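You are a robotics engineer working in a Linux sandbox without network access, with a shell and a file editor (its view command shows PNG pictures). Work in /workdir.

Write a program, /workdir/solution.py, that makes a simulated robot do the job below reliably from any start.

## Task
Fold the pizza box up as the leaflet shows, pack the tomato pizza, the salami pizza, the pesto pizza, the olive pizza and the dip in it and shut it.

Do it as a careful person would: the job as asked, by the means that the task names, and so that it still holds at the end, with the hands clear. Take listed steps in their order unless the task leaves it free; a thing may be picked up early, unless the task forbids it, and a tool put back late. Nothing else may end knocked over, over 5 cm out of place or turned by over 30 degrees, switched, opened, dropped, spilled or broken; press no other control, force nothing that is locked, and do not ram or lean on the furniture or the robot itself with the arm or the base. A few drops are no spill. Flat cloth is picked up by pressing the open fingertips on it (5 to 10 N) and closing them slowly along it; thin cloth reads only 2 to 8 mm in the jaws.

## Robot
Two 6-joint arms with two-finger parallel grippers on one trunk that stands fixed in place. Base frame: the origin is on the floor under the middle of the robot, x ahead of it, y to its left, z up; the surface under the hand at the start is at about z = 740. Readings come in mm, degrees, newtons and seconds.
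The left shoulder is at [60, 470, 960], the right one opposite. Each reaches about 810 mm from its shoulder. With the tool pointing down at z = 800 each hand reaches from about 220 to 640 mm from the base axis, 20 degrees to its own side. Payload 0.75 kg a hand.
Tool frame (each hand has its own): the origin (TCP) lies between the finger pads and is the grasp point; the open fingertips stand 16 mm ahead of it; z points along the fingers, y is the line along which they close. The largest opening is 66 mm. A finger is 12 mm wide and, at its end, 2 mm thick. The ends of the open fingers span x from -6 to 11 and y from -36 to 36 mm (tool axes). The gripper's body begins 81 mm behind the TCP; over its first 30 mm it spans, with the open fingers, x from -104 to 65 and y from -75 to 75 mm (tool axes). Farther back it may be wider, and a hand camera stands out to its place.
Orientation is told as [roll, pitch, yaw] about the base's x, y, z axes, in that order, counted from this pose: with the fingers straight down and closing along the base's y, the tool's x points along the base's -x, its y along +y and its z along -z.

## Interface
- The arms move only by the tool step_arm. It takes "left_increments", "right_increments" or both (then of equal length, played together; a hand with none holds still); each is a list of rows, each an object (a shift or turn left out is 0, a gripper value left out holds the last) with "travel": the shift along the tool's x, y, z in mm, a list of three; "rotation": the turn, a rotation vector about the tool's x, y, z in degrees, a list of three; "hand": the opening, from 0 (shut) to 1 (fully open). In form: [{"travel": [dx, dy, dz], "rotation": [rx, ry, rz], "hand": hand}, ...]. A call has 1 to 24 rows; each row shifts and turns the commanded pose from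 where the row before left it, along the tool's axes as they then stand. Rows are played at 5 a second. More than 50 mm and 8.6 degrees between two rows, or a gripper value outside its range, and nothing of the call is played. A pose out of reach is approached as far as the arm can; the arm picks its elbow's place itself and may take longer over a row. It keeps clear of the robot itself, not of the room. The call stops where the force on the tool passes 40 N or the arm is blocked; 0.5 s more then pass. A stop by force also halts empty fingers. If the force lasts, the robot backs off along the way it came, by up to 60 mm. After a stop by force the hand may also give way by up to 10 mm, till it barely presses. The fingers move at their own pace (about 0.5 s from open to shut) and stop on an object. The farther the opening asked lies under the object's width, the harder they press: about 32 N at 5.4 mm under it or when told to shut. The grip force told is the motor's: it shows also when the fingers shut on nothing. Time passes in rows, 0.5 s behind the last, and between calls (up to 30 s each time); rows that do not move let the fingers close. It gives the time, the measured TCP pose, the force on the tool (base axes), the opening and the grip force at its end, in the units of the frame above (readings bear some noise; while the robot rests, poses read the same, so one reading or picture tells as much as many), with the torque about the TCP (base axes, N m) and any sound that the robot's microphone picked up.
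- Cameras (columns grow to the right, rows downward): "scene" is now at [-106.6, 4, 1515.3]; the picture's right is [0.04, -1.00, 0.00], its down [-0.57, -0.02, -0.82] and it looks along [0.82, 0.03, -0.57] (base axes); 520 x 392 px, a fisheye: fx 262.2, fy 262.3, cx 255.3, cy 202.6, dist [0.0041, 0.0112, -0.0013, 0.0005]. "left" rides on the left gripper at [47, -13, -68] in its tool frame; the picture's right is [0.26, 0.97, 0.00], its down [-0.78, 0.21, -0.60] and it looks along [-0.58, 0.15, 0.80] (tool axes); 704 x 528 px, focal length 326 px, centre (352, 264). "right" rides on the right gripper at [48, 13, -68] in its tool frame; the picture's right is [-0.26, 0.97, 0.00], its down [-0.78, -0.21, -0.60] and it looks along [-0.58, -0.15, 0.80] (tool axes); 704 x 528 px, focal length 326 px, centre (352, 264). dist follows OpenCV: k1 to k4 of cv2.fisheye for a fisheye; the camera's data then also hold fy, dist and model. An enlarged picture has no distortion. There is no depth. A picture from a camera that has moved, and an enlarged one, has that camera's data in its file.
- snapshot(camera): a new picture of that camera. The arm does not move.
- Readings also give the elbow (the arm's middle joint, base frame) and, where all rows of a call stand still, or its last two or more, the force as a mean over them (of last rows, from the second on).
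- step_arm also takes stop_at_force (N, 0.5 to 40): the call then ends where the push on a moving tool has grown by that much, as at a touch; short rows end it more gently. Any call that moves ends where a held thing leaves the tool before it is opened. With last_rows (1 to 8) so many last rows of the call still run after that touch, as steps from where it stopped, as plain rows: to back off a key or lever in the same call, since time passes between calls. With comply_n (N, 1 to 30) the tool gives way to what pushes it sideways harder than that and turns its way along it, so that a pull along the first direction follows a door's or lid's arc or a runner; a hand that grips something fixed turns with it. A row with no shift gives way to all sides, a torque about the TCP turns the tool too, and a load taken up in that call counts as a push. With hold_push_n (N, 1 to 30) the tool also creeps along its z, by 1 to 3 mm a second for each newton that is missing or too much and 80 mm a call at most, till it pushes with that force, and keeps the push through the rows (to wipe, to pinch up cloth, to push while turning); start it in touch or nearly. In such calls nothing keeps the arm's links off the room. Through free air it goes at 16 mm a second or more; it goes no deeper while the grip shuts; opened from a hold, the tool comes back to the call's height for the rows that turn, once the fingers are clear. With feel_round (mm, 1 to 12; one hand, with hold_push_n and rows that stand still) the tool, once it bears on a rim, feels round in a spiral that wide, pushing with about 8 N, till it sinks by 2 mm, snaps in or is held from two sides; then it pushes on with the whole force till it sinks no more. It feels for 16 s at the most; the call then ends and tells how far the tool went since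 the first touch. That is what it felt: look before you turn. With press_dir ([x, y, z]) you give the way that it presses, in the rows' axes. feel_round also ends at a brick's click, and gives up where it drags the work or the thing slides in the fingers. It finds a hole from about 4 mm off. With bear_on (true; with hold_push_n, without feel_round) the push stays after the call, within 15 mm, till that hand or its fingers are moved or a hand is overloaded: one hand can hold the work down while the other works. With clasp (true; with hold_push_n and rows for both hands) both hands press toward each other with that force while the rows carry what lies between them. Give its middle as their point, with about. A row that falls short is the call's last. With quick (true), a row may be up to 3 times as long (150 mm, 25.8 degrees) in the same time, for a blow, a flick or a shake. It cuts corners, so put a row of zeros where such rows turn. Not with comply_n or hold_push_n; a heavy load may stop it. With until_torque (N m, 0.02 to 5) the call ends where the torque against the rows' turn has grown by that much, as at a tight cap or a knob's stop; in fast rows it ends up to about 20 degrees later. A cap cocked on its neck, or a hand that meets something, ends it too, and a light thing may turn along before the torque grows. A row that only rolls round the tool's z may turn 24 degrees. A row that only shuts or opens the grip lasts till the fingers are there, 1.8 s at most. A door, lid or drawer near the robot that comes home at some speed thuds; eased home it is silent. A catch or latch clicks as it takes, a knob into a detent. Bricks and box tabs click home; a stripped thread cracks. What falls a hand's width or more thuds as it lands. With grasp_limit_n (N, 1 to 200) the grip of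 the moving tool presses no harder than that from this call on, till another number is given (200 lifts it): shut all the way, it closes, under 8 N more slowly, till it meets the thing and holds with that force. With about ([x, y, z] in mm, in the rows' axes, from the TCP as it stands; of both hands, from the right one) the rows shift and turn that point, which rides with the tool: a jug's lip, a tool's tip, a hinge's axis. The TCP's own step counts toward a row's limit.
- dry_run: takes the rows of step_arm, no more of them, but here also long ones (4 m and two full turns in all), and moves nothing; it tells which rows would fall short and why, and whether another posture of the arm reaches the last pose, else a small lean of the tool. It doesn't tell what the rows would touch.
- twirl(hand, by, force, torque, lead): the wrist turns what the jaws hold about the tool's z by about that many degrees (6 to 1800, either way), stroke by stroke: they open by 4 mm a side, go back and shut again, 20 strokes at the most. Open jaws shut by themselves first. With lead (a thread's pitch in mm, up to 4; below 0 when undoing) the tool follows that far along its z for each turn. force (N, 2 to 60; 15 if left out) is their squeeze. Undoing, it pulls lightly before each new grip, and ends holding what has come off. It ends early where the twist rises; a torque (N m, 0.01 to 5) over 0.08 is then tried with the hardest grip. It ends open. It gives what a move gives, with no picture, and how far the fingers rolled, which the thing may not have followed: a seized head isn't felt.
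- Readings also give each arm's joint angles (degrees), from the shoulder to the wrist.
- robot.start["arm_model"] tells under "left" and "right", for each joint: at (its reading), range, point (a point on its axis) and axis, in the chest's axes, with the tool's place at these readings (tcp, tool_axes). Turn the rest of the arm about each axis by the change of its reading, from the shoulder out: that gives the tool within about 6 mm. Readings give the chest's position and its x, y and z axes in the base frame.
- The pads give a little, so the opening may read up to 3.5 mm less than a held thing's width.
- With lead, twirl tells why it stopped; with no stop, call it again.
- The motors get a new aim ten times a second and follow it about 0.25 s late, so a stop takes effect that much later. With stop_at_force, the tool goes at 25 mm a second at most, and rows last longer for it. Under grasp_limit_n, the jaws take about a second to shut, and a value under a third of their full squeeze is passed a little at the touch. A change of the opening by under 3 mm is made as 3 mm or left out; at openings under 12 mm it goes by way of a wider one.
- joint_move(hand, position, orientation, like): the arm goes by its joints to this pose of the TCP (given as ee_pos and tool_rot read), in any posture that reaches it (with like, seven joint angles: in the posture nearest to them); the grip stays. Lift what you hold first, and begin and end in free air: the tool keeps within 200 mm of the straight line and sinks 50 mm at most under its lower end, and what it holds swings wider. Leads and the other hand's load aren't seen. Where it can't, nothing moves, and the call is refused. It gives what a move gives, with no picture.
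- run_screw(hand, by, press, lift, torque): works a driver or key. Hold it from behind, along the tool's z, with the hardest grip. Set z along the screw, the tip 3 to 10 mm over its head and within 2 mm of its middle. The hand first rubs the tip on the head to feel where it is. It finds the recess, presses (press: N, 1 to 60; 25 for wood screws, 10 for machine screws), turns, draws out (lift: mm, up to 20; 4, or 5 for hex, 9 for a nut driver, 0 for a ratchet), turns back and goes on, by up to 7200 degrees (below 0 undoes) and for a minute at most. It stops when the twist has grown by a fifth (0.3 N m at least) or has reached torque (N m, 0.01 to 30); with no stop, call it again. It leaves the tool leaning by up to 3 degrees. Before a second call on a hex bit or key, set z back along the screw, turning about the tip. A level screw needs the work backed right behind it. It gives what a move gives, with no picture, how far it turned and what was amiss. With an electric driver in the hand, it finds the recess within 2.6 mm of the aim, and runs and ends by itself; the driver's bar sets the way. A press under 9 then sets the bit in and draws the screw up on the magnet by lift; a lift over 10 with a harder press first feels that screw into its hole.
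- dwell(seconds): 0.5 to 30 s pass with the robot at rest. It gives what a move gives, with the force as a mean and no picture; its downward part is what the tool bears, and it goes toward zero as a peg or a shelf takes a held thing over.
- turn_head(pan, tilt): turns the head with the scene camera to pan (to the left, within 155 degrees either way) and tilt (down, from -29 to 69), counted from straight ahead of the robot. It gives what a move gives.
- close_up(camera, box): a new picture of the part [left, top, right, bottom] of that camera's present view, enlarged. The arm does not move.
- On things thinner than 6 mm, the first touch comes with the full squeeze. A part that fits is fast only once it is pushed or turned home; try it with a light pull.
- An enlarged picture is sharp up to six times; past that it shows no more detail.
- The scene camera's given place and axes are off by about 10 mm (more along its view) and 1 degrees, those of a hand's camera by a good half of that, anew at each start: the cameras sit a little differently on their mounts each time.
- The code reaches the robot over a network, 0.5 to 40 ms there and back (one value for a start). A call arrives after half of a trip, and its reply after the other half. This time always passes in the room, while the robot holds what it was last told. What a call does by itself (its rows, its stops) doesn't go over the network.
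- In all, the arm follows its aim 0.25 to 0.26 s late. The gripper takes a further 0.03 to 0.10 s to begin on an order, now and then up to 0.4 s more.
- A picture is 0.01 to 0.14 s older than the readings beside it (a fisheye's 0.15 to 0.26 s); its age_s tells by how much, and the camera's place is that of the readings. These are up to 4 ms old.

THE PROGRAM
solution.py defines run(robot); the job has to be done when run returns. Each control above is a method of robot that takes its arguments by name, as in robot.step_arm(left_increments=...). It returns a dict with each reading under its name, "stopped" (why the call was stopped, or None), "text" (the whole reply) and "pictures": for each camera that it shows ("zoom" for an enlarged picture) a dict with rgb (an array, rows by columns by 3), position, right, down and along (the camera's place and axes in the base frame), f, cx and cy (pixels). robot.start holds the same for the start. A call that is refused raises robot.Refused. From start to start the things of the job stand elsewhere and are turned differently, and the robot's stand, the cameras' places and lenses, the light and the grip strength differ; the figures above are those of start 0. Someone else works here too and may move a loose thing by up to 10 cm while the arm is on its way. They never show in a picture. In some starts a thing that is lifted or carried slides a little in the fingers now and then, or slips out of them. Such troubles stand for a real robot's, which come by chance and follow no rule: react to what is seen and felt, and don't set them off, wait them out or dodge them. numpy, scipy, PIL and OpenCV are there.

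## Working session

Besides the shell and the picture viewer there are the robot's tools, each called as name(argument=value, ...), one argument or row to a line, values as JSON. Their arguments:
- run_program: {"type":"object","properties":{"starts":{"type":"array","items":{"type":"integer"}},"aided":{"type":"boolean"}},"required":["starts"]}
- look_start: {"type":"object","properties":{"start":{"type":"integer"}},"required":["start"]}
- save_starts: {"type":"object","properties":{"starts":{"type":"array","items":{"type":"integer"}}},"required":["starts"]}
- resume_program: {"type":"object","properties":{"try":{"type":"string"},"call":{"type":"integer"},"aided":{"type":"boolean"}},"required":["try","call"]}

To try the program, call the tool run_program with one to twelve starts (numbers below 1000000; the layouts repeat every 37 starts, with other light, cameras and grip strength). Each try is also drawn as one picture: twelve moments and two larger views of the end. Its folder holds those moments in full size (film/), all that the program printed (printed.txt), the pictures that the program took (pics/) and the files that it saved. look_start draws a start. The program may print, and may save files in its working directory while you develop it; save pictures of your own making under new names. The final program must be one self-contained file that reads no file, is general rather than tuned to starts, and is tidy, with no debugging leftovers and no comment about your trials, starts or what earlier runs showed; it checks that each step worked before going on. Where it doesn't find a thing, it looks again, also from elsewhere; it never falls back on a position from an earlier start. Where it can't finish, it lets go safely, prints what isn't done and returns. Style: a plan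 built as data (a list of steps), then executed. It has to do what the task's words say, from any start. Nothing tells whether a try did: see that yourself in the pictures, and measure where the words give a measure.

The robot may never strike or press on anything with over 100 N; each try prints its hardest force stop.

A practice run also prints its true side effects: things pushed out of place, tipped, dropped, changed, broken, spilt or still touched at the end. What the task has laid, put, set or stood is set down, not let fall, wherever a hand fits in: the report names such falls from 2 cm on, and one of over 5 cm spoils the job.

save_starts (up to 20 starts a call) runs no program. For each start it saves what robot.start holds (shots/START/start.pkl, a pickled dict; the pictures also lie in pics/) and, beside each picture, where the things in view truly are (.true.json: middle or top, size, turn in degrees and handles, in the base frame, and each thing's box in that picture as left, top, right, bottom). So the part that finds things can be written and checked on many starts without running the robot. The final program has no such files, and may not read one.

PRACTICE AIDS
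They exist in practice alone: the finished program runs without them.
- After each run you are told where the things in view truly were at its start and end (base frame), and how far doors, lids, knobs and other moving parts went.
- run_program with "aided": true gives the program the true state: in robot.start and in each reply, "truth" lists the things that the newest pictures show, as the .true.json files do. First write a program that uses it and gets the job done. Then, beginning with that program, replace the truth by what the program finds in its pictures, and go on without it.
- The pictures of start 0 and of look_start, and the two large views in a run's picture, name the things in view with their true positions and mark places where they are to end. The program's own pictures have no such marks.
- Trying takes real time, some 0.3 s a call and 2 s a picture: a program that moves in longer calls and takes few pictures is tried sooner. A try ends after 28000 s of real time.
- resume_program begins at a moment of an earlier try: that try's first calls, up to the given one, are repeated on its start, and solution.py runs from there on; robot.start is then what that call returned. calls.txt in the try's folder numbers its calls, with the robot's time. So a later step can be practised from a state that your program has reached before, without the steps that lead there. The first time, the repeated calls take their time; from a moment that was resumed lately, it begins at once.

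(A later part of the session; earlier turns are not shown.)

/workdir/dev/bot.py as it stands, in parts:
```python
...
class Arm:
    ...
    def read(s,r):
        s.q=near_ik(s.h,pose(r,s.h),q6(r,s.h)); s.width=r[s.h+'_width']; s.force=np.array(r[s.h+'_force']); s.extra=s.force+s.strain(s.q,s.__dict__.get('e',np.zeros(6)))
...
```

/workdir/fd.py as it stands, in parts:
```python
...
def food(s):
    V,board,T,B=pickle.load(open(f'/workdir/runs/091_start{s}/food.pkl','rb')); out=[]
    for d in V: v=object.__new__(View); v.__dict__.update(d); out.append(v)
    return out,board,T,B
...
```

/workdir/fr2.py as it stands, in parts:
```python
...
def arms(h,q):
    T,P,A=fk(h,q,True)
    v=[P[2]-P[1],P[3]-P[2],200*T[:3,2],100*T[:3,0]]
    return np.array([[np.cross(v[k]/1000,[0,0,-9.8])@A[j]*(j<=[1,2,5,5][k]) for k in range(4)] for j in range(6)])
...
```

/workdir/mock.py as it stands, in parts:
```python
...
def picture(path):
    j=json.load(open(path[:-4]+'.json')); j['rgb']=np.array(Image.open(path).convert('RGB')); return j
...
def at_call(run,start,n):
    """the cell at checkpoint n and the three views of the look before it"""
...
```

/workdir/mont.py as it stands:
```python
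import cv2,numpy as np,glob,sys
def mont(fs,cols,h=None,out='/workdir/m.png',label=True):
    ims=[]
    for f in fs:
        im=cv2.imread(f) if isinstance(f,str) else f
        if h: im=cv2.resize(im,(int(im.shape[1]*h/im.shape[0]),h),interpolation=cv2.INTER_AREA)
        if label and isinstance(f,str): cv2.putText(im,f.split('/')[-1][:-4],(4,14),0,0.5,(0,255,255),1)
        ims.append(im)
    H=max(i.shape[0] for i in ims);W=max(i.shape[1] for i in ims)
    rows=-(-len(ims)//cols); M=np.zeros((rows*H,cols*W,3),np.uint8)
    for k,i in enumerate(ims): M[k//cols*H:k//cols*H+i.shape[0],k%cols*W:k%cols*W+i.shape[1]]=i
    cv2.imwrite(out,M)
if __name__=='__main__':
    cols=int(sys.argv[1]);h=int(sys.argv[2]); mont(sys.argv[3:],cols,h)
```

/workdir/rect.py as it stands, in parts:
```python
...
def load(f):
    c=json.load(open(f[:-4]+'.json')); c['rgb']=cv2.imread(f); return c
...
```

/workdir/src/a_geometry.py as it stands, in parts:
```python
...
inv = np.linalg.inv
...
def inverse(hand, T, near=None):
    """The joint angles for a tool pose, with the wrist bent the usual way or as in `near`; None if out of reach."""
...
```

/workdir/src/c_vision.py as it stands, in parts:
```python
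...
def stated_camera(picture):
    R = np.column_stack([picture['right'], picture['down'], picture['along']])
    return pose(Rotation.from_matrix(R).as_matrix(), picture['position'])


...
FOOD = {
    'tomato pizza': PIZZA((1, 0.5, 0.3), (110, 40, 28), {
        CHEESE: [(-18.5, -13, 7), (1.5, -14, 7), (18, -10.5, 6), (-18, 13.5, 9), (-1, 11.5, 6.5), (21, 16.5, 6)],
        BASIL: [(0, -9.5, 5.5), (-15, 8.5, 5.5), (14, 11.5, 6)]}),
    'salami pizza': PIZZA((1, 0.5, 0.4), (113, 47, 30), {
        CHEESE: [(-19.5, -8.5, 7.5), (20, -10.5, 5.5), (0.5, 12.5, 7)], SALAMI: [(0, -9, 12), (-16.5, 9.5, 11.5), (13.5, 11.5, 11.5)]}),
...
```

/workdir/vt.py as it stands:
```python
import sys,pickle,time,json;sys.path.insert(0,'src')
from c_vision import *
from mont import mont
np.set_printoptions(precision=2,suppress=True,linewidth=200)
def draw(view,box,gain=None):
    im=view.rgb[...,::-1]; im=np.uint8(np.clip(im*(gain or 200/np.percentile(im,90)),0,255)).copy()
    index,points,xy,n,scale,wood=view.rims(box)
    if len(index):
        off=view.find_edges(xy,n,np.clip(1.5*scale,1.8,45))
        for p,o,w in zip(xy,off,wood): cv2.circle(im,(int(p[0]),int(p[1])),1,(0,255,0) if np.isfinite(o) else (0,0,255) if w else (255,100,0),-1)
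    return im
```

View /workdir/runs/113_start37/film.png

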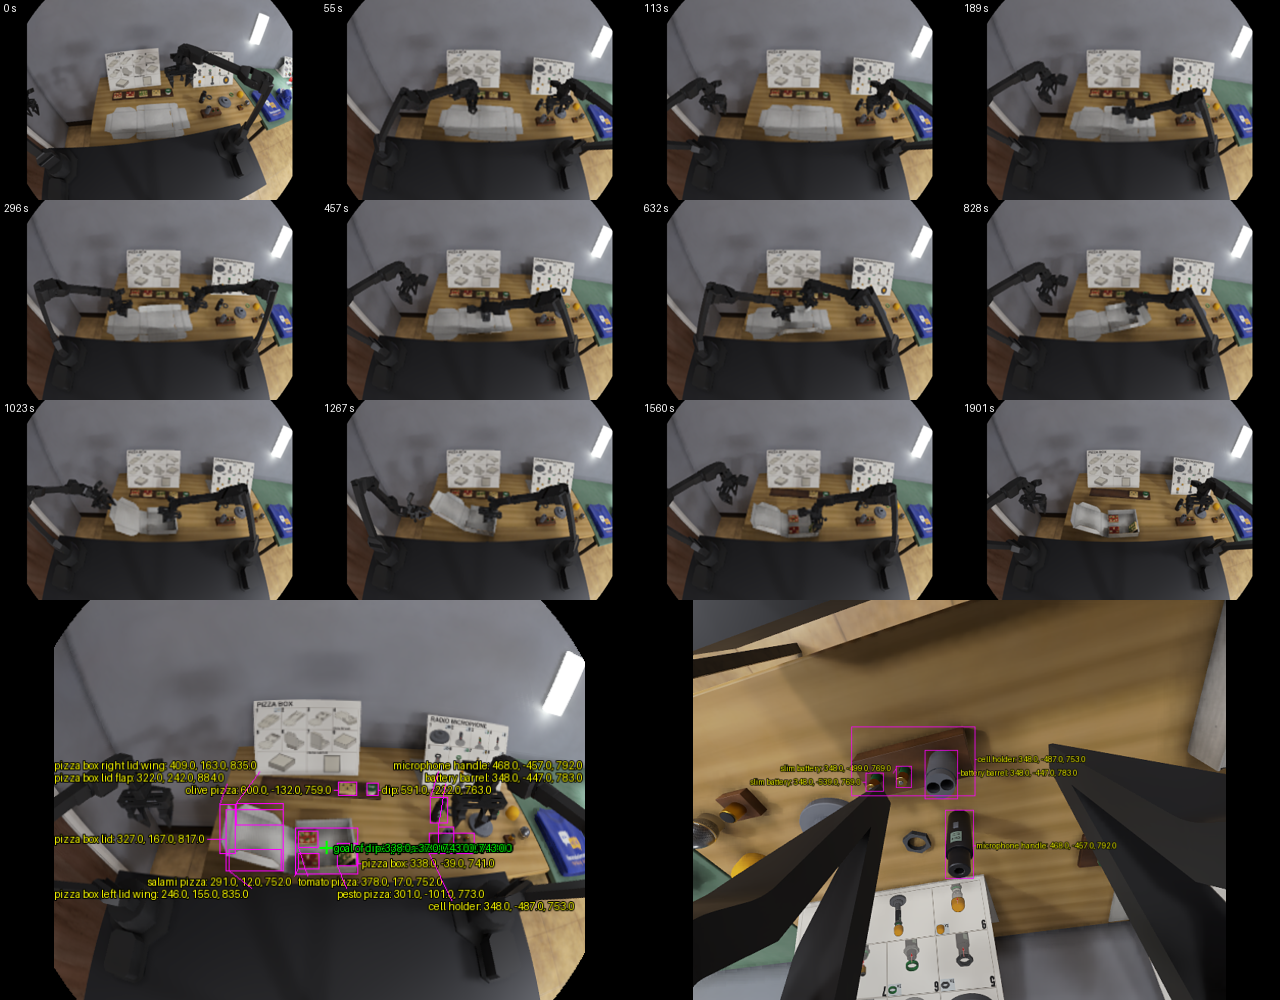

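```bash
cd /workdir; cat mock.py; ls runs/113_start37/pics | grep -E "^(94[0-9]|93[0-9])"; ls runs/113_start37 | grep ck_9; sed -n '938,946p' runs/113_start37/calls.txt | cut -c1-200
```

```text
import sys,pickle,glob,json,time; sys.path.insert(0,'/workdir/src')
from z_plan import *
np.set_printoptions(precision=1,suppress=True,linewidth=220)
def load(path):
    first,_,d,state,arms,box=pickle.load(open(path,'rb')); c=object.__new__(Cell); c.__dict__.update(state); c.arms={}
    for h in arms: c.arms[h]=object.__new__(Arm); c.arms[h].__dict__.update({'load':None,**arms[h]})
    c.box=Box(box['frame'],box['angles']); return c
def layout(s):
    T={}
    for c in ('scene','left','right'):
        for t in json.load(open(f'/workdir/shots/{s}/pics/000_{c}.true.json'))['things']: T[t['name']]=t
    names=[n for n in ('tomato pizza','salami pizza','pesto pizza','olive pizza','dip') if n in T]
    f=np.array([T[n]['centre'][:2] for n in names]); p=np.polyfit(f[:,1],f[:,0],1)
    return (p[1]-32,p[0],f[:,1].min()-37,f[:,1].max()+42),T
from PIL import Image
from vt import draw
from mont import mont
def picture(path):
    j=json.load(open(path[:-4]+'.json')); j['rgb']=np.array(Image.open(path).convert('RGB')); return j
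def view_of(c,path):
    p=picture(path); kind=path[:-4].split('_')[-1]
    return View(p,stated_camera(p)@c.head_mount) if kind=='zoom' else View(p,c.arms[kind].tool()@c.arms[kind].mount)
def at_call(run,start,n):
    """the cell at checkpoint n and the three views of the look before it"""
    d=glob.glob(f'/workdir/runs/{run:03d}_start{start}')[0]; c=load(f'{d}/ck_{n}.pkl')
    calls=[l.split() for l in open(d+'/calls.txt')]; k=-1; files=sorted(glob.glob(d+'/pics/*.png'),key=lambda f:int(f.split('/')[-1].split('_')[0]))
    shots=[int(x[0]) for x in calls if x[0].isdigit() and x[-1] in('snapshot','close_up')]
    own=[f for f in files if not f.split('/')[-1].startswith('000')]
    i=max(j for j,m in enumerate(shots) if m<=n)
    if len(own)!=len(shots): i+=len(own)-len(shots)
    return c,[view_of(c,f) for f in own[i-2:i+1]]
def show(V,box,h=520):
    for i,v in enumerate(V): cv2.imwrite(f'/tmp/v{i}.png',draw(v,box))
    import os; os.system(f'python3 /workdir/mont.py {len(V)} {h} '+' '.join(f'/tmp/v{i}.png' for i in range(len(V))))
934_zoom.json
934_zoom.png
935_left.json
935_left.png
936_right.json
936_right.png
937_zoom.json
937_zoom.png
942_zoom.json
942_zoom.png
946_left.json
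946_left.png
ck_906.pkl
ck_929.pkl
ck_976.pkl
938 1548.2 s step_arm
939 1549.7 s step_arm
940 1552.5 s step_arm
941 1552.5 s snapshot
942 1554.6 s step_arm
943 1555.3 s step_arm
944 1556.0 s step_arm
945 1556.8 s step_arm
946 1558.6 s step_arm
```

```bash
cd /workdir; awk '/ATTEMPT pack the olive/{f=1} f' runs/113_start38/log.txt | cut -c1-230 | head -120
```

```text
1016 ==== ATTEMPT pack the olive pizza fw=89 wt=86 iw=93 bw=36 flap=47 fs=90 ffe=90 fbe=89 fwg=94 ns=90 nfe=90 nbe=89 nwg=87 box342,-34,741,4,0
1017 travel r:e[-0.5 -1.2 -2.6] F[-7. -2.  0.] w65.9 g0.1  
1019 travel r:e[ 0.4 -1.5 -3.6] F[-5. -2.  0.] w65.9 g0.1  
1020 close_in r:e[-2.2 -1.2 -2.2] F[ 0. -0.  1.] w65.9 g0.1  
1021 settle r:e[-2.1 -1.  -3.7] F[-6. -2.  1.] w65.9 g0.1  
1022 settle r:e[-1.2 -1.1 -3.6] F[ 5.  1. -1.] w65.9 g0.1  
1023 settle r:e[-0.9 -0.8 -2.9] F[ 5.  1. -2.] w65.9 g0.1  
1024 pack r:e[-0.8 -0.8 -1.9] F[4. 0. 0.] w46.6 g5.1 oli602,-249,760,-94,0 
1025 pack r:e[-0.7 -0.7 -1.4] F[ 5.  1. -0.] w42.9 g4.1 oli602,-249,760,-95,0 
1026 carry r:e[ 0.9 -0.8 -2.6] F[-2.  0. -2.] w42.9 g4.2 oli604,-249,808,-95,0 
1027 travel r:e[-2.6 -3.1 -2.3] F[-3. -4. -0.] w42.9 g3.9 oli302,3,831,-86,10 
1029 carry r:e[ 0.1 -2.  -1.9] F[-2. -4.  1.] w42.9 g4.0 oli297,4,775,-86,10 
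1030 settle r:e[ 1.  -1.  -0.8] F[-3. -3.  0.] w42.9 g4.5 oli298,5,776,-86,10 
1031 settle r:e[-0.1  0.2 -0.1] F[-1. -1. -0.] w42.9 g4.5 oli297,6,776,-86,10 
1032 carry r:e[ 0.3 -1.  -3.7] F[1. 0. 1.] w42.9 g3.9 oli298,5,758,-86,10 
1033 let_go r:e[-1.4 -1.4 -4.8] F[-4. -4.  1.] w54.0 g0.4 oli297,5,752,-86,0 
1034 let_go r:e[-0.4 -2.6 -0.4] F[-1. -0. -3.] w54.0 g0.0  
1035 travel r:e[ 0.7  0.1 -0.7] F[ 2.  2. -0.] w54.0 g0.0  
1036 withdraw r:e[-0.4 -0.8 -0.8] F[ 1.  1. -2.] w65.9 g0.0  
1039 LOOK [337.9 -33.5 740. ] 3.7 d[-4.1  0.5] -0.3 m657/19 rms0.36 iw=104.0(93)
1040 ==== RESULT 1016 pack the olive pizza ok t2854
1040 ==== ATTEMPT pack the dip fw=89 wt=86 iw=93 bw=36 flap=47 fs=90 ffe=90 fbe=89 fwg=94 ns=90 nfe=90 nbe=89 nwg=87 box342,-34,741,4,0
1041 travel r:e[-1.9 -1.8 -4. ] F[-6. -2. -0.] w65.9 g0.0  
1043 travel r:e[-0.9 -1.2 -4.2] F[-6. -2. -1.] w65.9 g0.0  
1044 close_in r:e[-0.6 -2.1 -3.1] F[0. 0. 1.] w65.9 g0.1  
1045 settle r:e[-0.6 -2.  -3.2] F[-0.  1. -0.] w65.9 g0.2  
1046 settle r:e[-0.4 -1.9 -2.8] F[-1. -1. -2.] w65.9 g0.1  
1047 settle r:e[-0.5 -1.5 -2.6] F[-2. -0. -1.] w65.9 g0.1  
1048 pack r:e[ 0.8 -1.5 -0.5] F[-1. -1.  0.] w44.0 g5.8 dip603,-341,764,-90,0 
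1049 pack r:e[ 1.  -1.3 -0. ] F[-1. -1.  0.] w44.0 g6.0 dip603,-340,764,-90,0 
1050 carry r:e[-1.5 -1.2 -2.1] F[-1. -0. -2.] w44.0 g5.2 dip601,-341,813,-90,0 
1051 travel r:e[ 123.3 -153.1   -9.9] F[ 4.  3. -1.] w44.0 g5.9 dip474,-180,823,164,22 
1052 travel r:e[ 0.1 -2.2 -5. ] F[-2. -3. -1.] w44.0 g5.6 dip347,-34,827,66,0 
1054 carry r:e[ 0.8 -0.1 -4.4] F[0. 1. 0.] w44.0 g6.3 dip347,-31,770,66,0 
1055 settle r:e[ 0.7 -1.1 -4.6] F[-0.  1. -2.] w44.0 g5.5 dip347,-31,769,66,0 
1056 settle r:e[ 1.2 -0.8 -3. ] F[ 1.  1. -2.] w44.0 g6.3 dip348,-31,771,66,0 
1057 settle r:e[ 1.3 -0.6 -2.5] F[ 1.  3. -2.] w44.0 g5.5  
1058 carry r:e[ 1.6 -1.5 -2.4] F[1. 1. 1.] w44.0 g6.3 dip348,-32,757,66,0 
1059 let_go r:e[ 0.8 -1.7 -4.3] F[0. 0. 2.] w55.1 g0.0 pes389,-77,752,-87,0 oli292,6,752,-91,0 dip348,-32,756,66,0 
1060 let_go r:e[-1.1 -1.2 -2.3] F[ 0. -0. -1.] w55.1 g0.0 oli291,6,752,-92,0 
1061 travel r:e[  2.8 137.6 -33. ] F[ 2.  3. -1.] w55.1 g0.0  
1062 travel r:e[-0.8 -0.6  0.2] F[2. 1. 0.] w55.1 g0.0  
1063 withdraw r:e[-1.4 -1.1  0.4] F[ 2.  0. -1.] w65.9 g0.0  
1066 LOOK [337.9 -33.6 740. ] 3.6 d[-4.1  0.4] -0.4 m640/22 rms0.35 iw=104.0(93)
1067 ==== RESULT 1040 pack the dip  t2917
1067 ==== ATTEMPT pack the dip fw=89 wt=86 iw=93 bw=36 flap=47 fs=90 ffe=90 fbe=89 fwg=94 ns=90 nfe=90 nbe=89 nwg=87 box342,-34,741,4,0
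1068 travel r:e[  24.1 -156.    24.2] F[-1. -3.  0.] w65.9 g0.1  
1069 travel r:e[-1.  -3.4 -3.9] F[-2. -3. -1.] w65.9 g0.1  
1071 travel r:e[-0.9 -2.4 -2.4] F[0. 2. 2.] w65.9 g0.0  
1072 close_in r:e[ 7.5 16.7 53.8] F[2. 1. 5.] w65.9 g0.0 bw=43 ns=92 box352,-10,741,2,0 tom395,45,752,-87,0 sal311,-56,752,-88,0 pes398,-55,753,-89,0 oli302,32,752,-95,0 dip358,-8,756,64,0 stopped in row 8 (right hand): the force 
1073 back_out r:e[-0.3 -0.3 -0.1] F[ 1.  4. -1.] w65.9 g0.0 pes398,-55,752,-89,0 
1074 travel l:e[ 0.  -0.9 -1.9] F[ 4. -3.  0.] w65.9 g0.1  
1075 withdraw l:e[-0.1 -0.8 -1.9] F[ 3. -3.  2.] w65.9 g0.0  
1077 withdraw l:e[ 0.2  0.9 -1.5] F[ 1. -0. -2.] w65.9 g0.0  
1078 travel r:e[-26.4 159.5 -26.1] F[ 2.  3. -1.] w65.9 g0.1 bw=36 
1079 travel r:e[-0.3 -0.8  1.8] F[ 2.  2. -0.] w65.9 g0.0  
1080 withdraw r:e[-0.4 -1.   1.7] F[ 3.  2. -0.] w65.9 g0.0  
1082 withdraw r:e[0.2 0.3 1.6] F[3. 2. 0.] w65.9 g0.1  
1085 LOOK [348.1  -9.5 740. ] 1.7 d[-3.9  0.5] -0.3 m668/24 rms0.36 iw=103.9(93)
1086 ==== RESULT 1067 pack the dip  t2955
1086 ==== ATTEMPT pack the dip fw=90 wt=86 iw=93 bw=36 lid=-1 flap=47 fs=90 ffe=90 fbe=89 fwg=94 ns=92 nfe=90 nbe=89 nwg=87 box352,-10,741,2,0
1087 travel r:e[-1.2 -0.9 -1.8] F[-4. -5.  0.] w24.1 g0.0  
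1088 LOOK [348.1  -9.8 740. ] 1.7 d[-3.9  0.2] -0.3 m363/0 rms0.29 iw=103.9(93)
1089 slide_by_side r:e[ 0.6  2.1 -0.5] F[1. 1. 1.] w24.1 g0.0  
1090 settle r:e[-0.4  1.4 -1.1] F[ 0.  1. -2.] w24.1 g0.1  
1091 slide_by_side r:e[0.2 1.2 1.9] F[-0.  0.  0.] w1.9 g19.9 box353,-11,742,2,0 tom395,44,753,-87,0 sal312,-57,753,-89,0 pes398,-55,753,-89,0 oli303,31,753,-94,0 dip359,-9,757,64,0 
1092 slide_by_side r:e[0.5 2.7 1.3] F[4. 5. 1.] w2.2 g19.9 bw=31 box344,-32,741,2,0 tom386,24,752,-87,0 sal303,-78,752,-88,0 pes390,-76,752,-88,0 oli294,10,752,-94,0 dip350,-30,756,64,0 
1093 slide_by_side r:e[1.  0.1 1.2] F[-1. -2. -1.] w20.0 g0.1  
1094 travel r:e[ 1.3  0.8 -0.7] F[ 3.  2. -0.] w20.0 g0.1 bw=36 
1095 withdraw r:e[ 0.  -1.4 -1.3] F[ 2.  2. -1.] w65.9 g0.1  
1098 LOOK [339.8 -31.2 740. ] 2.3 d[-4.2  0.8] 0.3 m660/22 rms0.36 iw=103.8(93)
1099 travel l:e[-2.6 -1.6 -0.3] F[-3.  5. -0.] w65.9 g0.1  
1101 travel l:e[-0.6  0.6 -0.5] F[-5.  8. -0.] w65.9 g0.0  
1102 close_in l:e[1.  0.3 2.1] F[1. 1. 4.] w65.9 g0.0 ns=90 box342,-32,741,2,0 tom384,22,752,-87,0 sal301,-79,752,-89,0 pes387,-77,752,-89,0 oli292,9,752,-95,0 dip347,-30,756,64,0 
1103 settle l:e[ 1.4 -0.   1.6] F[ 0. -1.  8.] w65.5 g0.2  
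1104 settle l:e[ 1.4 -0.   1.7] F[-0.  0.  6.] w65.5 g0.1  
1105 settle l:e[ 1.4 -0.   1.7] F[0. 0. 8.] w65.5 g0.0  
1106 pack l:e[1.7 0.2 0.7] F[1. 1. 3.] w49.6 g5.6 box342,-33,741,2,0 sal305,-79,752,-87,1 
1107 pack l:e[ 0.2 -0.5  0.5] F[ 1. -2.  1.] w42.5 g0.7 sal304,-79,752,-87,2 
1108 shove l:e[-0.1  0.6  0.4] F[ 4. -8. -2.] w42.9 g4.1 box342,-32,741,2,0 sal301,-73,753,-88,2 
1109 let_go l:e[-2.6  2.2  1.2] F[-4.  8.  2.] w54.0 g0.0 box342,-33,741,2,0 sal301,-73,752,-88,0 oli292,9,752,-94,0 dip347,-31,756,64,0 
1110 let_go l:e[-2.6 -0.4 -2.4] F[ 1. -1. -2.] w54.0 g0.0  
1111 travel l:e[ 0.2 -0.6  0.6] F[ 3. -1.  1.] w54.0 g0.0  
1112 withdraw l:e[-1.   0.7  0.7] F[ 1. -0. -0.] w65.9 g0.0  
1115 LOOK [337.7 -32.1 740. ] 1.6 d[-4.3  0.9] -0.4 m677/16 rms0.39 iw=103.6(94)
1116 ==== RESULT 1086 pack the dip  t3020
1116 ==== ATTEMPT pack the dip fw=89 wt=86 iw=94 bw=35 lid=-1 flap=47 fs=90 ffe=90 fbe=89 fwg=94 ns=90 nfe=90 nbe=89 nwg=87 box342,-33,741,2,0
1117 travel r:e[  25.1 -148.5   23.4] F[-2. -3.  0.] w65.9 g0.1  
1118 travel r:e[ 0.8  0.3 -1.7] F[-2. -4.  0.] w65.9 g0.0  
1120 travel r:e[-0.1  0.7 -0.8] F[-1.  0.  1.] w65.9 g0.0  
1121 close_in r:e[ 8.8 18.  53.6] F[1. 2. 5.] w65.5 g0.1 bw=42 ns=92 box354,-10,741,0,0 tom397,43,752,-89,0 sal310,-49,752,-90,0 pes397,-56,753,-91,0 oli305,34,752,-96,0 dip359,-8,756,62,0 stopped in row 8 (right hand): the force 
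1122 back_out r:e[-0.5 -1.6 -2.7] F[ 3.  3. -0.] w65.9 g0.0 pes397,-56,752,-91,0 
1123 travel l:e[-0.5  0.4 -1.6] F[-0.  0.  1.] w65.9 g0.0  
1124 withdraw l:e[-0.5  0.4 -1.7] F[0. 1. 1.] w65.9 g0.0  
1126 withdraw l:e[-0.1  1.  -0.8] F[ 1. -0. -2.] w65.9 g0.1  
1127 travel r:e[-24.5 154.6 -24.7] F[ 2.  2. -1.] w65.9 g0.1 bw=35 
1128 travel r:e[ 1.  -1.   0.7] F[3. 2. 0.] w65.9 g0.0  
1129 withdraw r:e[ 0.9 -1.1  0.7] F[ 2.  2. -1.] w65.9 g0.1  
1131 withdraw r:e[0.6 1.3 1.4] F[ 2.  2. -0.] w65.9 g0.1  
1134 LOOK [349.2  -9.3 740. ] -0.4 d[-4.8  0.7] -0.4 m659/15 rms0.37 iw=103.7(94)
1135 ==== RESULT 1116 pack the dip  t3057
1135 ==== ATTEMPT pack the dip fw=90 wt=86 iw=94 bw=35 lid=-1 flap=47 fs=90 ffe=90 fbe=89 fwg=94 ns=92 nfe=90 nbe=89 nwg=87 box354,-10,741,0,0
1136 travel r:e[-1.8 -3.4 -0.8] F[-4. -4. -0.] w23.7 g0.0  
1137 LOOK [349.4  -9.5 740. ] -0.4 d[-4.6  0.5] -0.4 m337/0 rms0.29 iw=103.7(94)
1138 slide_by_side r:e[-0.7 -0.8  0.9] F[1. 1. 0.] w23.7 g0.0  
1139 slide_by_side r:e[-1.4 -0.9 -1.2] F[-2. -2.  6.] w1.9 g20.1 box353,-10,741,0,0 tom397,43,752,-90,0 sal310,-49,753,-90,0 oli304,34,752,-97,0 dip358,-8,756,62,0 
1140 slide_by_side r:e[-0.1 -0.1 -0.6] F[ 3.  4. -3.] w2.2 g20.5 bw=30 box344,-32,742,2,0 tom385,23,753,-87,0 sal302,-73,753,-87,0 pes390,-76,753,-88,0 oli293,9,753,-94,0 dip349,-30,757,65,0 
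1141 slide_by_side r:e[-0.7 -1.8  1.6] F[ 0.  1. -1.] w20.0 g0.1 box344,-32,741,3,0 tom385,23,752,-87,0 sal303,-74,752,-87,0 pes390,-76,752,-88,0 oli293,9,752,-94,0 dip349,-31,756,65,0 
1142 travel r:e[-0.3  1.2 -1.6] F[ 3.  2. -0.] w20.0 g0.0 bw=35 
1143 withdraw r:e[-0.9 -0.6 -1.6] F[2. 2. 0.] w65.9 g0.1  
1146 LOOK [339.4 -31.7 740. ] 2.6 d[-4.6  0.3] -0.4 m660/19 rms0.37 iw=103.6(93)
1147 travel r:e[  25.  -152.6   24.5] F[-2. -3.  0.] w65.9 g0.1  
1148 travel r:e[-0.1 -0.7 -1.3] F[-2. -3.  1.] w65.9 g0.0  
1150 travel r:e[-0.1 -1.9 -1.5] F[-2. -4. -0.] w65.9 g0.0  
1151 close_in r:e[ 7.2 19.3 53.8] F[0. 1. 4.] w65.9 g0.1 bw=42 box356,-8,741,1,0 tom398,46,752,-88,0 sal314,-48,752,-88,0 pes401,-53,753,-89,0 oli306,34,752,-95,0 dip361,-7,756,63,0 stopped in row 8 (right hand): the force on the 
1152 back_out r:e[ 0.9 -1.  -3.3] F[ 2.  4. -1.] w65.9 g0.2 pes401,-53,752,-89,0 
1153 travel l:e[-0.5 -0.3 -0.1] F[-1.  0.  1.] w65.9 g0.2  
1154 withdraw l:e[-0.6 -0.2 -0.4] F[1. 0. 1.] w65.9 g0.2  
1156 withdraw l:e[-0.1 -0.5 -0.5] F[ 3. -1.  1.] w65.9 g0.1  
1157 travel r:e[-24.3 160.8 -26.8] F[ 2.  2. -1.] w65.9 g0.0 bw=35 
```

```bash
cd /workdir; cat > ah.py <<'EOF'
"""collect the in-hand pictures (as_held) of runs: path, checkpoint, hand, food name"""
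from mock import *
import re
def cases(runs):
    for run in runs:
      for d in sorted(glob.glob(f'/workdir/runs/{run:03d}_start*')):
        try: L=open(d+'/log.txt').read().split('\n')
        except: continue
        calls=[l.split() for l in open(d+'/calls.txt')]
        shots=[int(x[0]) for x in calls if x[0].isdigit() and x[-1] in('snapshot','close_up')]
        files=sorted(glob.glob(d+'/pics/*.png'),key=lambda f:int(f.split('/')[-1].split('_')[0]))
        own=[f for f in files if not f.split('/')[-1].startswith('000')]
        off=len(own)-len(shots)
        ck=None
        for i,l in enumerate(L):
            if 'ATTEMPT' in l: ck=int(l.split()[0])
            p=l.split()
            if len(p)>2 and p[1]=='travel' and i+1<len(L) and L[i+1].split()[1:2]==['carry'] and int(L[i+1].split()[0])==int(p[0])+2:
                n=int(p[0])+1; hand='left' if p[2][0]=='l' else 'right'
                m=re.findall(r' (tom|sal|pes|oli|dip)(-?\d+,-?\d+,-?\d+,-?\d+,-?\d+)',l)
                if not m or n not in shots: continue
                k=shots.index(n)+off
                if k<0: continue
                m=max(m,key=lambda x:int(x[1].split(',')[2]))
                name=[f for f in FOOD if f.startswith(m[0])][0]
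                yield d,ck,n,hand,name,[int(x) for x in m[1].split(',')],own[k]
if __name__=='__main__':
    for c in cases([108,109,110,112,113]): print(c[0][-11:],*c[1:6],c[6].split('/')[-1])
EOF
python3 ah.py | tail -60
```

```text
110_start39 820 832 left tomato pizza [369, 9, 832, -85, 12] 890_left.png
110_start39 843 853 left salami pizza [298, 5, 836, -88, 12] 912_left.png
110_start39 864 875 right pesto pizza [303, -73, 833, -83, 22] 934_right.png
110_start39 889 901 right olive pizza [374, -69, 833, -88, 12] 961_right.png
110_start39 914 925 right dip [334, -32, 829, -55, 0] 985_right.pngTraceback (most recent call last):
  File "/workdir/ah.py", line 28, in <module>
    for c in cases([108,109,110,112,113]): print(c[0][-11:],*c[1:6],c[6].split('/')[-1])
             ~~~~~^^^^^^^^^^^^^^^^^^^^^^^
  File "/workdir/ah.py", line 9, in cases
    calls=[l.split() for l in open(d+'/calls.txt')]
                              ~~~~^^^^^^^^^^^^^^^^
FileNotFoundError: [Errno 2] No such file or directory: '/workdir/runs/110_start40/calls.txt'
```

```bash
cd /workdir; sed -i "s#try: L=open(d+'/log.txt').read().split('\\\\n')#try: L=open(d+'/log.txt').read().split('\\\\n'); open(d+'/calls.txt')#" ah.py; python3 ah.py | tail -130 | awk '{$2="";print}' | cut -c1-90 | column -c 200 | head -70
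```

```text
bash: column: command not found
```

```bash
cd /workdir; python3 ah.py > /tmp/ah.txt; wc -l /tmp/ah.txt; grep -E "113_start(37|38|46|55)" /tmp/ah.txt
```

```text
98 /tmp/ah.txt
113_start37 835 845 left tomato pizza [369, 12, 835, -85, 9] 904_left.png
113_start37 882 893 left salami pizza [301, 9, 834, -89, 17] 953_left.png
113_start37 929 941 right pesto pizza [299, -68, 830, -83, 22] 1002_right.png
113_start38 912 926 left tomato pizza [376, 14, 832, -81, 31] 989_left.png
113_start38 965 979 right salami pizza [311, -77, 830, -84, 17] 1043_right.png
113_start38 992 1003 right pesto pizza [382, -69, 831, -89, 17] 1067_right.png
113_start38 1016 1028 right olive pizza [302, 3, 831, -86, 10] 1093_right.png
113_start38 1040 1053 right dip [347, -34, 827, 66, 0] 1118_right.png
113_start46 868 882 left tomato pizza [373, 8, 835, -84, 26] 944_left.png
113_start46 896 909 right salami pizza [305, -73, 834, -86, 19] 971_right.png
113_start46 921 932 right pesto pizza [377, -74, 834, -90, 12] 995_right.png
113_start46 943 954 right olive pizza [302, -1, 834, -88, 10] 1017_right.png
113_start46 966 976 right dip [341, -34, 829, 65, 0] 1039_right.png
113_start55 840 852 left tomato pizza [374, 15, 831, -85, 12] 913_left.png
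113_start55 864 874 right salami pizza [309, -68, 837, -85, 12] 935_right.png
113_start55 885 898 right pesto pizza [379, -64, 833, -86, 12] 960_right.png
113_start55 912 921 right olive pizza [303, 7, 832, -86, 10] 983_right.png
113_start55 933 944 right dip [342, -25, 832, 74, 0] 1006_right.png
```

```bash
cd /workdir; python3 mont.py 2 520 runs/113_start37/pics/1002_right.png runs/113_start38/pics/1093_right.png; cat mont.py | head -20
```

```text
import cv2,numpy as np,glob,sys
def mont(fs,cols,h=None,out='/workdir/m.png',label=True):
    ims=[]
    for f in fs:
        im=cv2.imread(f) if isinstance(f,str) else f
        if h: im=cv2.resize(im,(int(im.shape[1]*h/im.shape[0]),h),interpolation=cv2.INTER_AREA)
        if label and isinstance(f,str): cv2.putText(im,f.split('/')[-1][:-4],(4,14),0,0.5,(0,255,255),1)
        ims.append(im)
    H=max(i.shape[0] for i in ims);W=max(i.shape[1] for i in ims)
    rows=-(-len(ims)//cols); M=np.zeros((rows*H,cols*W,3),np.uint8)
    for k,i in enumerate(ims): M[k//cols*H:k//cols*H+i.shape[0],k%cols*W:k%cols*W+i.shape[1]]=i
    cv2.imwrite(out,M)
if __name__=='__main__':
    cols=int(sys.argv[1]);h=int(sys.argv[2]); mont(sys.argv[3:],cols,h)
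```

View /workdir/m.png

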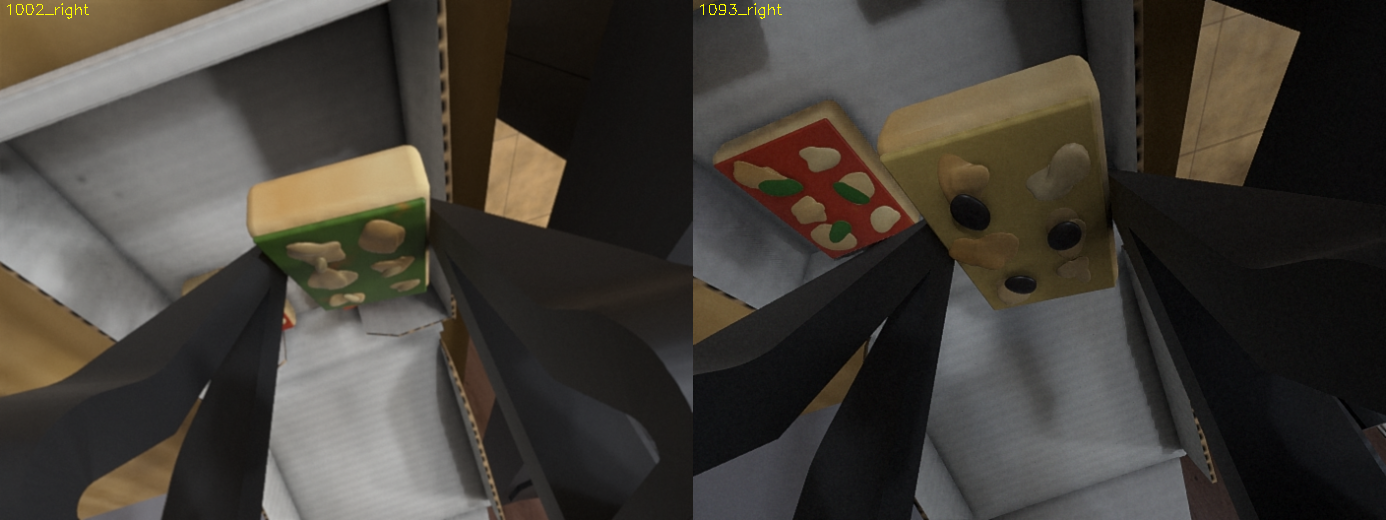

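```bash
cd /workdir; cat > scan.py <<'EOF'
import glob,re,sys,numpy as np
for d in sorted(glob.glob('/workdir/runs/1[01]*_start*'))+sorted(glob.glob('/workdir/runs/0[89]*_start*')):
    try: L=open(d+'/log.txt').read().split('\n')
    except: continue
    last={}
    for l in L:
        p=l.split()
        if len(p)<3: continue
        for k,v in re.findall(r' (box|tom|sal|pes|oli|dip)(-?\d+,-?\d+,-?\d+,-?\d+,-?\d+)',l):
            v=np.array([int(x) for x in v.split(',')])
            if k in last and p[1] in('travel','withdraw','settle','close_in','====','confirm','pin','come_down','survey') and np.hypot(*(v-last[k])[:2])>14 and (k=='box' or (v[2]<770 and last[k][2]<770)):
                print(d[-11:],k,last[k],v,l[:110])
            last[k]=v
EOF
python3 scan.py | cut -c1-200 | head -50
```

```text
107_start14 box [344 -71 741   3   0] [299 147 741 -22   0] 1148 travel l:e[ 1.3 -0.2 -0.6] F[ 3. -0.  0.] w66.1 g0.1 bw=48 lid=39 nbe=89 box299,147,741,-22,0 tom351,164,
107_start14 tom [386 -16 752 -87   0] [ 351  164  752 -116    0] 1148 travel l:e[ 1.3 -0.2 -0.6] F[ 3. -0.  0.] w66.1 g0.1 bw=48 lid=39 nbe=89 box299,147,741,-22,0 tom351,164,
107_start14 sal [298 -24 752 -87   0] [ 262  197  752 -109    0] 1148 travel l:e[ 1.3 -0.2 -0.6] F[ 3. -0.  0.] w66.1 g0.1 bw=48 lid=39 nbe=89 box299,147,741,-22,0 tom351,164,
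107_start14 pes [ 392 -111  752  -86    0] [ 323   83  752 -112    0] 1148 travel l:e[ 1.3 -0.2 -0.6] F[ 3. -0.  0.] w66.1 g0.1 bw=48 lid=39 nbe=89 box299,147,741,-22,0 tom351,164,
107_start14 oli [ 303 -116  752  -87    0] [ 234  119  752 -112    0] 1148 travel l:e[ 1.3 -0.2 -0.6] F[ 3. -0.  0.] w66.1 g0.1 bw=48 lid=39 nbe=89 box299,147,741,-22,0 tom351,164,
107_start14 dip [345 -64 756 -59   0] [274  93 756 -86   0] 1148 travel l:e[ 1.3 -0.2 -0.6] F[ 3. -0.  0.] w66.1 g0.1 bw=48 lid=39 nbe=89 box299,147,741,-22,0 tom351,164,
107_start16 box [364 -55 741  -6   0] [304 177 741 -29   0] 1027 travel l:e[-0.2 -0.9 -1.7] F[ 2. -2.  0.] w65.8 g0.1 bw=49 lid=38 fbe=88 nbe=89 box304,177,741,-29,0 tom3
107_start16 tom [414  -6 752 -96   0] [ 370  195  752 -125    0] 1027 travel l:e[-0.2 -0.9 -1.7] F[ 2. -2.  0.] w65.8 g0.1 bw=49 lid=38 fbe=88 nbe=89 box304,177,741,-29,0 tom3
107_start16 sal [327   2 752 -96   0] [ 289  242  752 -118    0] 1027 travel l:e[-0.2 -0.9 -1.7] F[ 2. -2.  0.] w65.8 g0.1 bw=49 lid=38 fbe=88 nbe=89 box304,177,741,-29,0 tom3
107_start16 pes [ 403 -100  752  -96    0] [ 318  117  752 -121    0] 1027 travel l:e[-0.2 -0.9 -1.7] F[ 2. -2.  0.] w65.8 g0.1 bw=49 lid=38 fbe=88 nbe=89 box304,177,741,-29,0 tom3
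107_start16 oli [315 -92 752 -95   0] [ 240  157  752 -117    0] 1027 travel l:e[-0.2 -0.9 -1.7] F[ 2. -2.  0.] w65.8 g0.1 bw=49 lid=38 fbe=88 nbe=89 box304,177,741,-29,0 tom3
107_start16 dip [363 -49 756 -36   0] [298 173 756 -62   0] 1027 travel l:e[-0.2 -0.9 -1.7] F[ 2. -2.  0.] w65.8 g0.1 bw=49 lid=38 fbe=88 nbe=89 box304,177,741,-29,0 tom3
107_start19 box [347 -61 742   3   0] [305 206 741 -36   0] 924 travel l:e[-0.8  0.2  0.1] F[ 2. -2.  0.] w65.5 g0.1 bw=46 lid=37 fbe=89 nbe=89 box305,206,741,-36,0 tom36
107_start19 tom [388  -6 754 -86   0] [ 367  213  752 -133    0] 924 travel l:e[-0.8  0.2  0.1] F[ 2. -2.  0.] w65.5 g0.1 bw=46 lid=37 fbe=89 nbe=89 box305,206,741,-36,0 tom36
107_start19 sal [299 -10 753 -87   0] [ 297  274  752 -126    0] 924 travel l:e[-0.8  0.2  0.1] F[ 2. -2.  0.] w65.5 g0.1 bw=46 lid=37 fbe=89 nbe=89 box305,206,741,-36,0 tom36
107_start19 pes [ 305 -109  753  -86    0] [ 229  199  752 -126    0] 924 travel l:e[-0.8  0.2  0.1] F[ 2. -2.  0.] w65.5 g0.1 bw=46 lid=37 fbe=89 nbe=89 box305,206,741,-36,0 tom36
107_start19 oli [ 394 -101  754  -87    0] [ 308  143  752 -126    0] 924 travel l:e[-0.8  0.2  0.1] F[ 2. -2.  0.] w65.5 g0.1 bw=46 lid=37 fbe=89 nbe=89 box305,206,741,-36,0 tom36
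107_start19 dip [346 -56 757 -48   0] [290 205 756 -93   0] 924 travel l:e[-0.8  0.2  0.1] F[ 2. -2.  0.] w65.5 g0.1 bw=46 lid=37 fbe=89 nbe=89 box305,206,741,-36,0 tom36
112_start51 box [418  -9 741  12   0] [470 -83 750  -5   4] 322 travel r:e[-60.1  35.4 -22.9] F[-5. -3.  1.] w12.3 g31.6 bw=-2 ns=108 nbe=-1 box470,-83,750,-5,4 tom666,21
112_start51 box [470 -82 750  -5   4] [ 402 -252  819   -4   25] 327 travel r:e[-6.3  3.6 -4.3] F[ 3.  3. -0.] w1.7 g31.8 bw=-12 ns=68 box402,-252,819,-4,25 
112_start51 box [ 402 -252  819   -4   25] [ 402 -232  749   -1    4] 328 withdraw r:e[-6.9  1.3 -4.1] F[ 3.  2. -0.] w65.5 g0.1 fw=2 wt=2 iw=2 bw=-1 ns=66 box402,-232,749,-1,4 
113_start38 box [342 -34 741   4   0] [352 -10 741   2   0] 1072 close_in r:e[ 7.5 16.7 53.8] F[2. 1. 5.] w65.9 g0.0 bw=43 ns=92 box352,-10,741,2,0 tom395,45,752,-87,0 sa
113_start38 tom [383  22 752 -85   0] [395  45 752 -87   0] 1072 close_in r:e[ 7.5 16.7 53.8] F[2. 1. 5.] w65.9 g0.0 bw=43 ns=92 box352,-10,741,2,0 tom395,45,752,-87,0 sa
113_start38 sal [303 -82 752 -86   0] [311 -56 752 -88   0] 1072 close_in r:e[ 7.5 16.7 53.8] F[2. 1. 5.] w65.9 g0.0 bw=43 ns=92 box352,-10,741,2,0 tom395,45,752,-87,0 sa
113_start38 pes [389 -77 752 -87   0] [398 -55 753 -89   0] 1072 close_in r:e[ 7.5 16.7 53.8] F[2. 1. 5.] w65.9 g0.0 bw=43 ns=92 box352,-10,741,2,0 tom395,45,752,-87,0 sa
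113_start38 oli [291   6 752 -92   0] [302  32 752 -95   0] 1072 close_in r:e[ 7.5 16.7 53.8] F[2. 1. 5.] w65.9 g0.0 bw=43 ns=92 box352,-10,741,2,0 tom395,45,752,-87,0 sa
113_start38 dip [348 -32 756  66   0] [358  -8 756  64   0] 1072 close_in r:e[ 7.5 16.7 53.8] F[2. 1. 5.] w65.9 g0.0 bw=43 ns=92 box352,-10,741,2,0 tom395,45,752,-87,0 sa
113_start38 box [342 -33 741   2   0] [354 -10 741   0   0] 1121 close_in r:e[ 8.8 18.  53.6] F[1. 2. 5.] w65.5 g0.1 bw=42 ns=92 box354,-10,741,0,0 tom397,43,752,-89,0 sa
113_start38 tom [384  22 752 -87   0] [397  43 752 -89   0] 1121 close_in r:e[ 8.8 18.  53.6] F[1. 2. 5.] w65.5 g0.1 bw=42 ns=92 box354,-10,741,0,0 tom397,43,752,-89,0 sa
113_start38 sal [301 -73 752 -88   0] [310 -49 752 -90   0] 1121 close_in r:e[ 8.8 18.  53.6] F[1. 2. 5.] w65.5 g0.1 bw=42 ns=92 box354,-10,741,0,0 tom397,43,752,-89,0 sa
113_start38 pes [387 -77 752 -89   0] [397 -56 753 -91   0] 1121 close_in r:e[ 8.8 18.  53.6] F[1. 2. 5.] w65.5 g0.1 bw=42 ns=92 box354,-10,741,0,0 tom397,43,752,-89,0 sa
113_start38 oli [292   9 752 -94   0] [305  34 752 -96   0] 1121 close_in r:e[ 8.8 18.  53.6] F[1. 2. 5.] w65.5 g0.1 bw=42 ns=92 box354,-10,741,0,0 tom397,43,752,-89,0 sa
113_start38 dip [347 -31 756  64   0] [359  -8 756  62   0] 1121 close_in r:e[ 8.8 18.  53.6] F[1. 2. 5.] w65.5 g0.1 bw=42 ns=92 box354,-10,741,0,0 tom397,43,752,-89,0 sa
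113_start38 box [344 -32 741   3   0] [356  -8 741   1   0] 1151 close_in r:e[ 7.2 19.3 53.8] F[0. 1. 4.] w65.9 g0.1 bw=42 box356,-8,741,1,0 tom398,46,752,-88,0 sal314,-4
113_start38 tom [385  23 752 -87   0] [398  46 752 -88   0] 1151 close_in r:e[ 7.2 19.3 53.8] F[0. 1. 4.] w65.9 g0.1 bw=42 box356,-8,741,1,0 tom398,46,752,-88,0 sal314,-4
113_start38 sal [303 -74 752 -87   0] [314 -48 752 -88   0] 1151 close_in r:e[ 7.2 19.3 53.8] F[0. 1. 4.] w65.9 g0.1 bw=42 box356,-8,741,1,0 tom398,46,752,-88,0 sal314,-4
113_start38 pes [390 -76 752 -88   0] [401 -53 753 -89   0] 1151 close_in r:e[ 7.2 19.3 53.8] F[0. 1. 4.] w65.9 g0.1 bw=42 box356,-8,741,1,0 tom398,46,752,-88,0 sal314,-4
113_start38 oli [293   9 752 -94   0] [306  34 752 -95   0] 1151 close_in r:e[ 7.2 19.3 53.8] F[0. 1. 4.] w65.9 g0.1 bw=42 box356,-8,741,1,0 tom398,46,752,-88,0 sal314,-4
113_start38 dip [349 -31 756  65   0] [361  -7 756  63   0] 1151 close_in r:e[ 7.2 19.3 53.8] F[0. 1. 4.] w65.9 g0.1 bw=42 box356,-8,741,1,0 tom398,46,752,-88,0 sal314,-4
113_start38 box [345 -31 741   3   0] [356  -8 741   1   0] 1202 close_in r:e[ 7.8 18.3 53.1] F[-0. -3.  5.] w65.9 g0.1 bw=41 box356,-8,741,1,0 tom398,46,752,-88,0 sal314
113_start38 tom [385  24 752 -86   0] [398  46 752 -88   0] 1202 close_in r:e[ 7.8 18.3 53.1] F[-0. -3.  5.] w65.9 g0.1 bw=41 box356,-8,741,1,0 tom398,46,752,-88,0 sal314
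113_start38 sal [304 -73 752 -86   0] [314 -48 752 -88   0] 1202 close_in r:e[ 7.8 18.3 53.1] F[-0. -3.  5.] w65.9 g0.1 bw=41 box356,-8,741,1,0 tom398,46,752,-88,0 sal314
113_start38 pes [388 -69 752 -87   0] [398 -47 752 -89   0] 1202 close_in r:e[ 7.8 18.3 53.1] F[-0. -3.  5.] w65.9 g0.1 bw=41 box356,-8,741,1,0 tom398,46,752,-88,0 sal314
113_start38 oli [294   9 752 -93   0] [306  34 752 -95   0] 1202 close_in r:e[ 7.8 18.3 53.1] F[-0. -3.  5.] w65.9 g0.1 bw=41 box356,-8,741,1,0 tom398,46,752,-88,0 sal314
113_start38 dip [345 -27 756  63   0] [356  -4 756  61   0] 1202 close_in r:e[ 7.8 18.3 53.1] F[-0. -3.  5.] w65.9 g0.1 bw=41 box356,-8,741,1,0 tom398,46,752,-88,0 sal314
/084_start2 box [370 -62 784   8  10] [ 323 -217  860   45   29] 481 travel r:e[0.1 1.4 0.1] F[ 3.  2. -2.] w30.0 g15.4 fw=90 wt=34 iw=124 box323,-217,860,45,29 
/099_start6 box [327 -39 796   4   1] [ 275 -283  935   -1   49] 317 travel r:e[-2.3 -0.4 -5.8] F[ 2.  2. -2.] w38.1 g1.2 bw=-27 box275,-283,935,-1,49 
```

```bash
cd /workdir; cat > ah2.py <<'EOF'
from ah import *
out=[]
for d,ck,n,hand,name,truth,path in cases([108,109,110,112,113]):
    cks=sorted(int(f.split('_')[-1][:-4]) for f in glob.glob(d+'/ck_*.pkl'))
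    if len(cks)<20: continue
    run,start=int(d.split('/')[-1][:3]),int(d.split('start')[-1])
    c0,V=at_call(run,start,cks[3])
    calls=[l.split() for l in open(d+'/calls.txt')]
    shots=[int(x[0]) for x in calls if x[0].isdigit() and x[-1] in('snapshot','close_up')]
    files=sorted(glob.glob(d+'/pics/*.png'),key=lambda f:int(f.split('/')[-1].split('_')[0]))
    own=[f for f in files if not f.split('/')[-1].startswith('000')]; off=len(own)-len(shots)
    i=max(j for j,m in enumerate(shots) if m<=cks[3])+off
    f0=[f for f in own[i-2:i+1] if hand in f.split('/')[-1]][0]
    M=inv(c0.arms[hand].reading)@stated_camera(picture(f0))
    c=load(f'{d}/ck_{ck}.pkl'); arm=c.arms[hand]
    def tool(path):
        arm.q=inverse(hand,stated_camera(picture(path))@inv(M)); return arm.tool()
    k=own.index(path); before=[f for f in own[:k] if hand in f.split('/')[-1]][-1]
    out.append(dict(d=d,ck=ck,hand=hand,name=name,truth=truth,path=path,tool=tool(path),mount=arm.mount,box=c.box.frame,before=before,tool0=tool(before),frame0=c.food.get(name)))
pickle.dump(out,open('ah.pkl','wb')); print(len(out))
EOF
python3 ah2.py
```

```text
98
```

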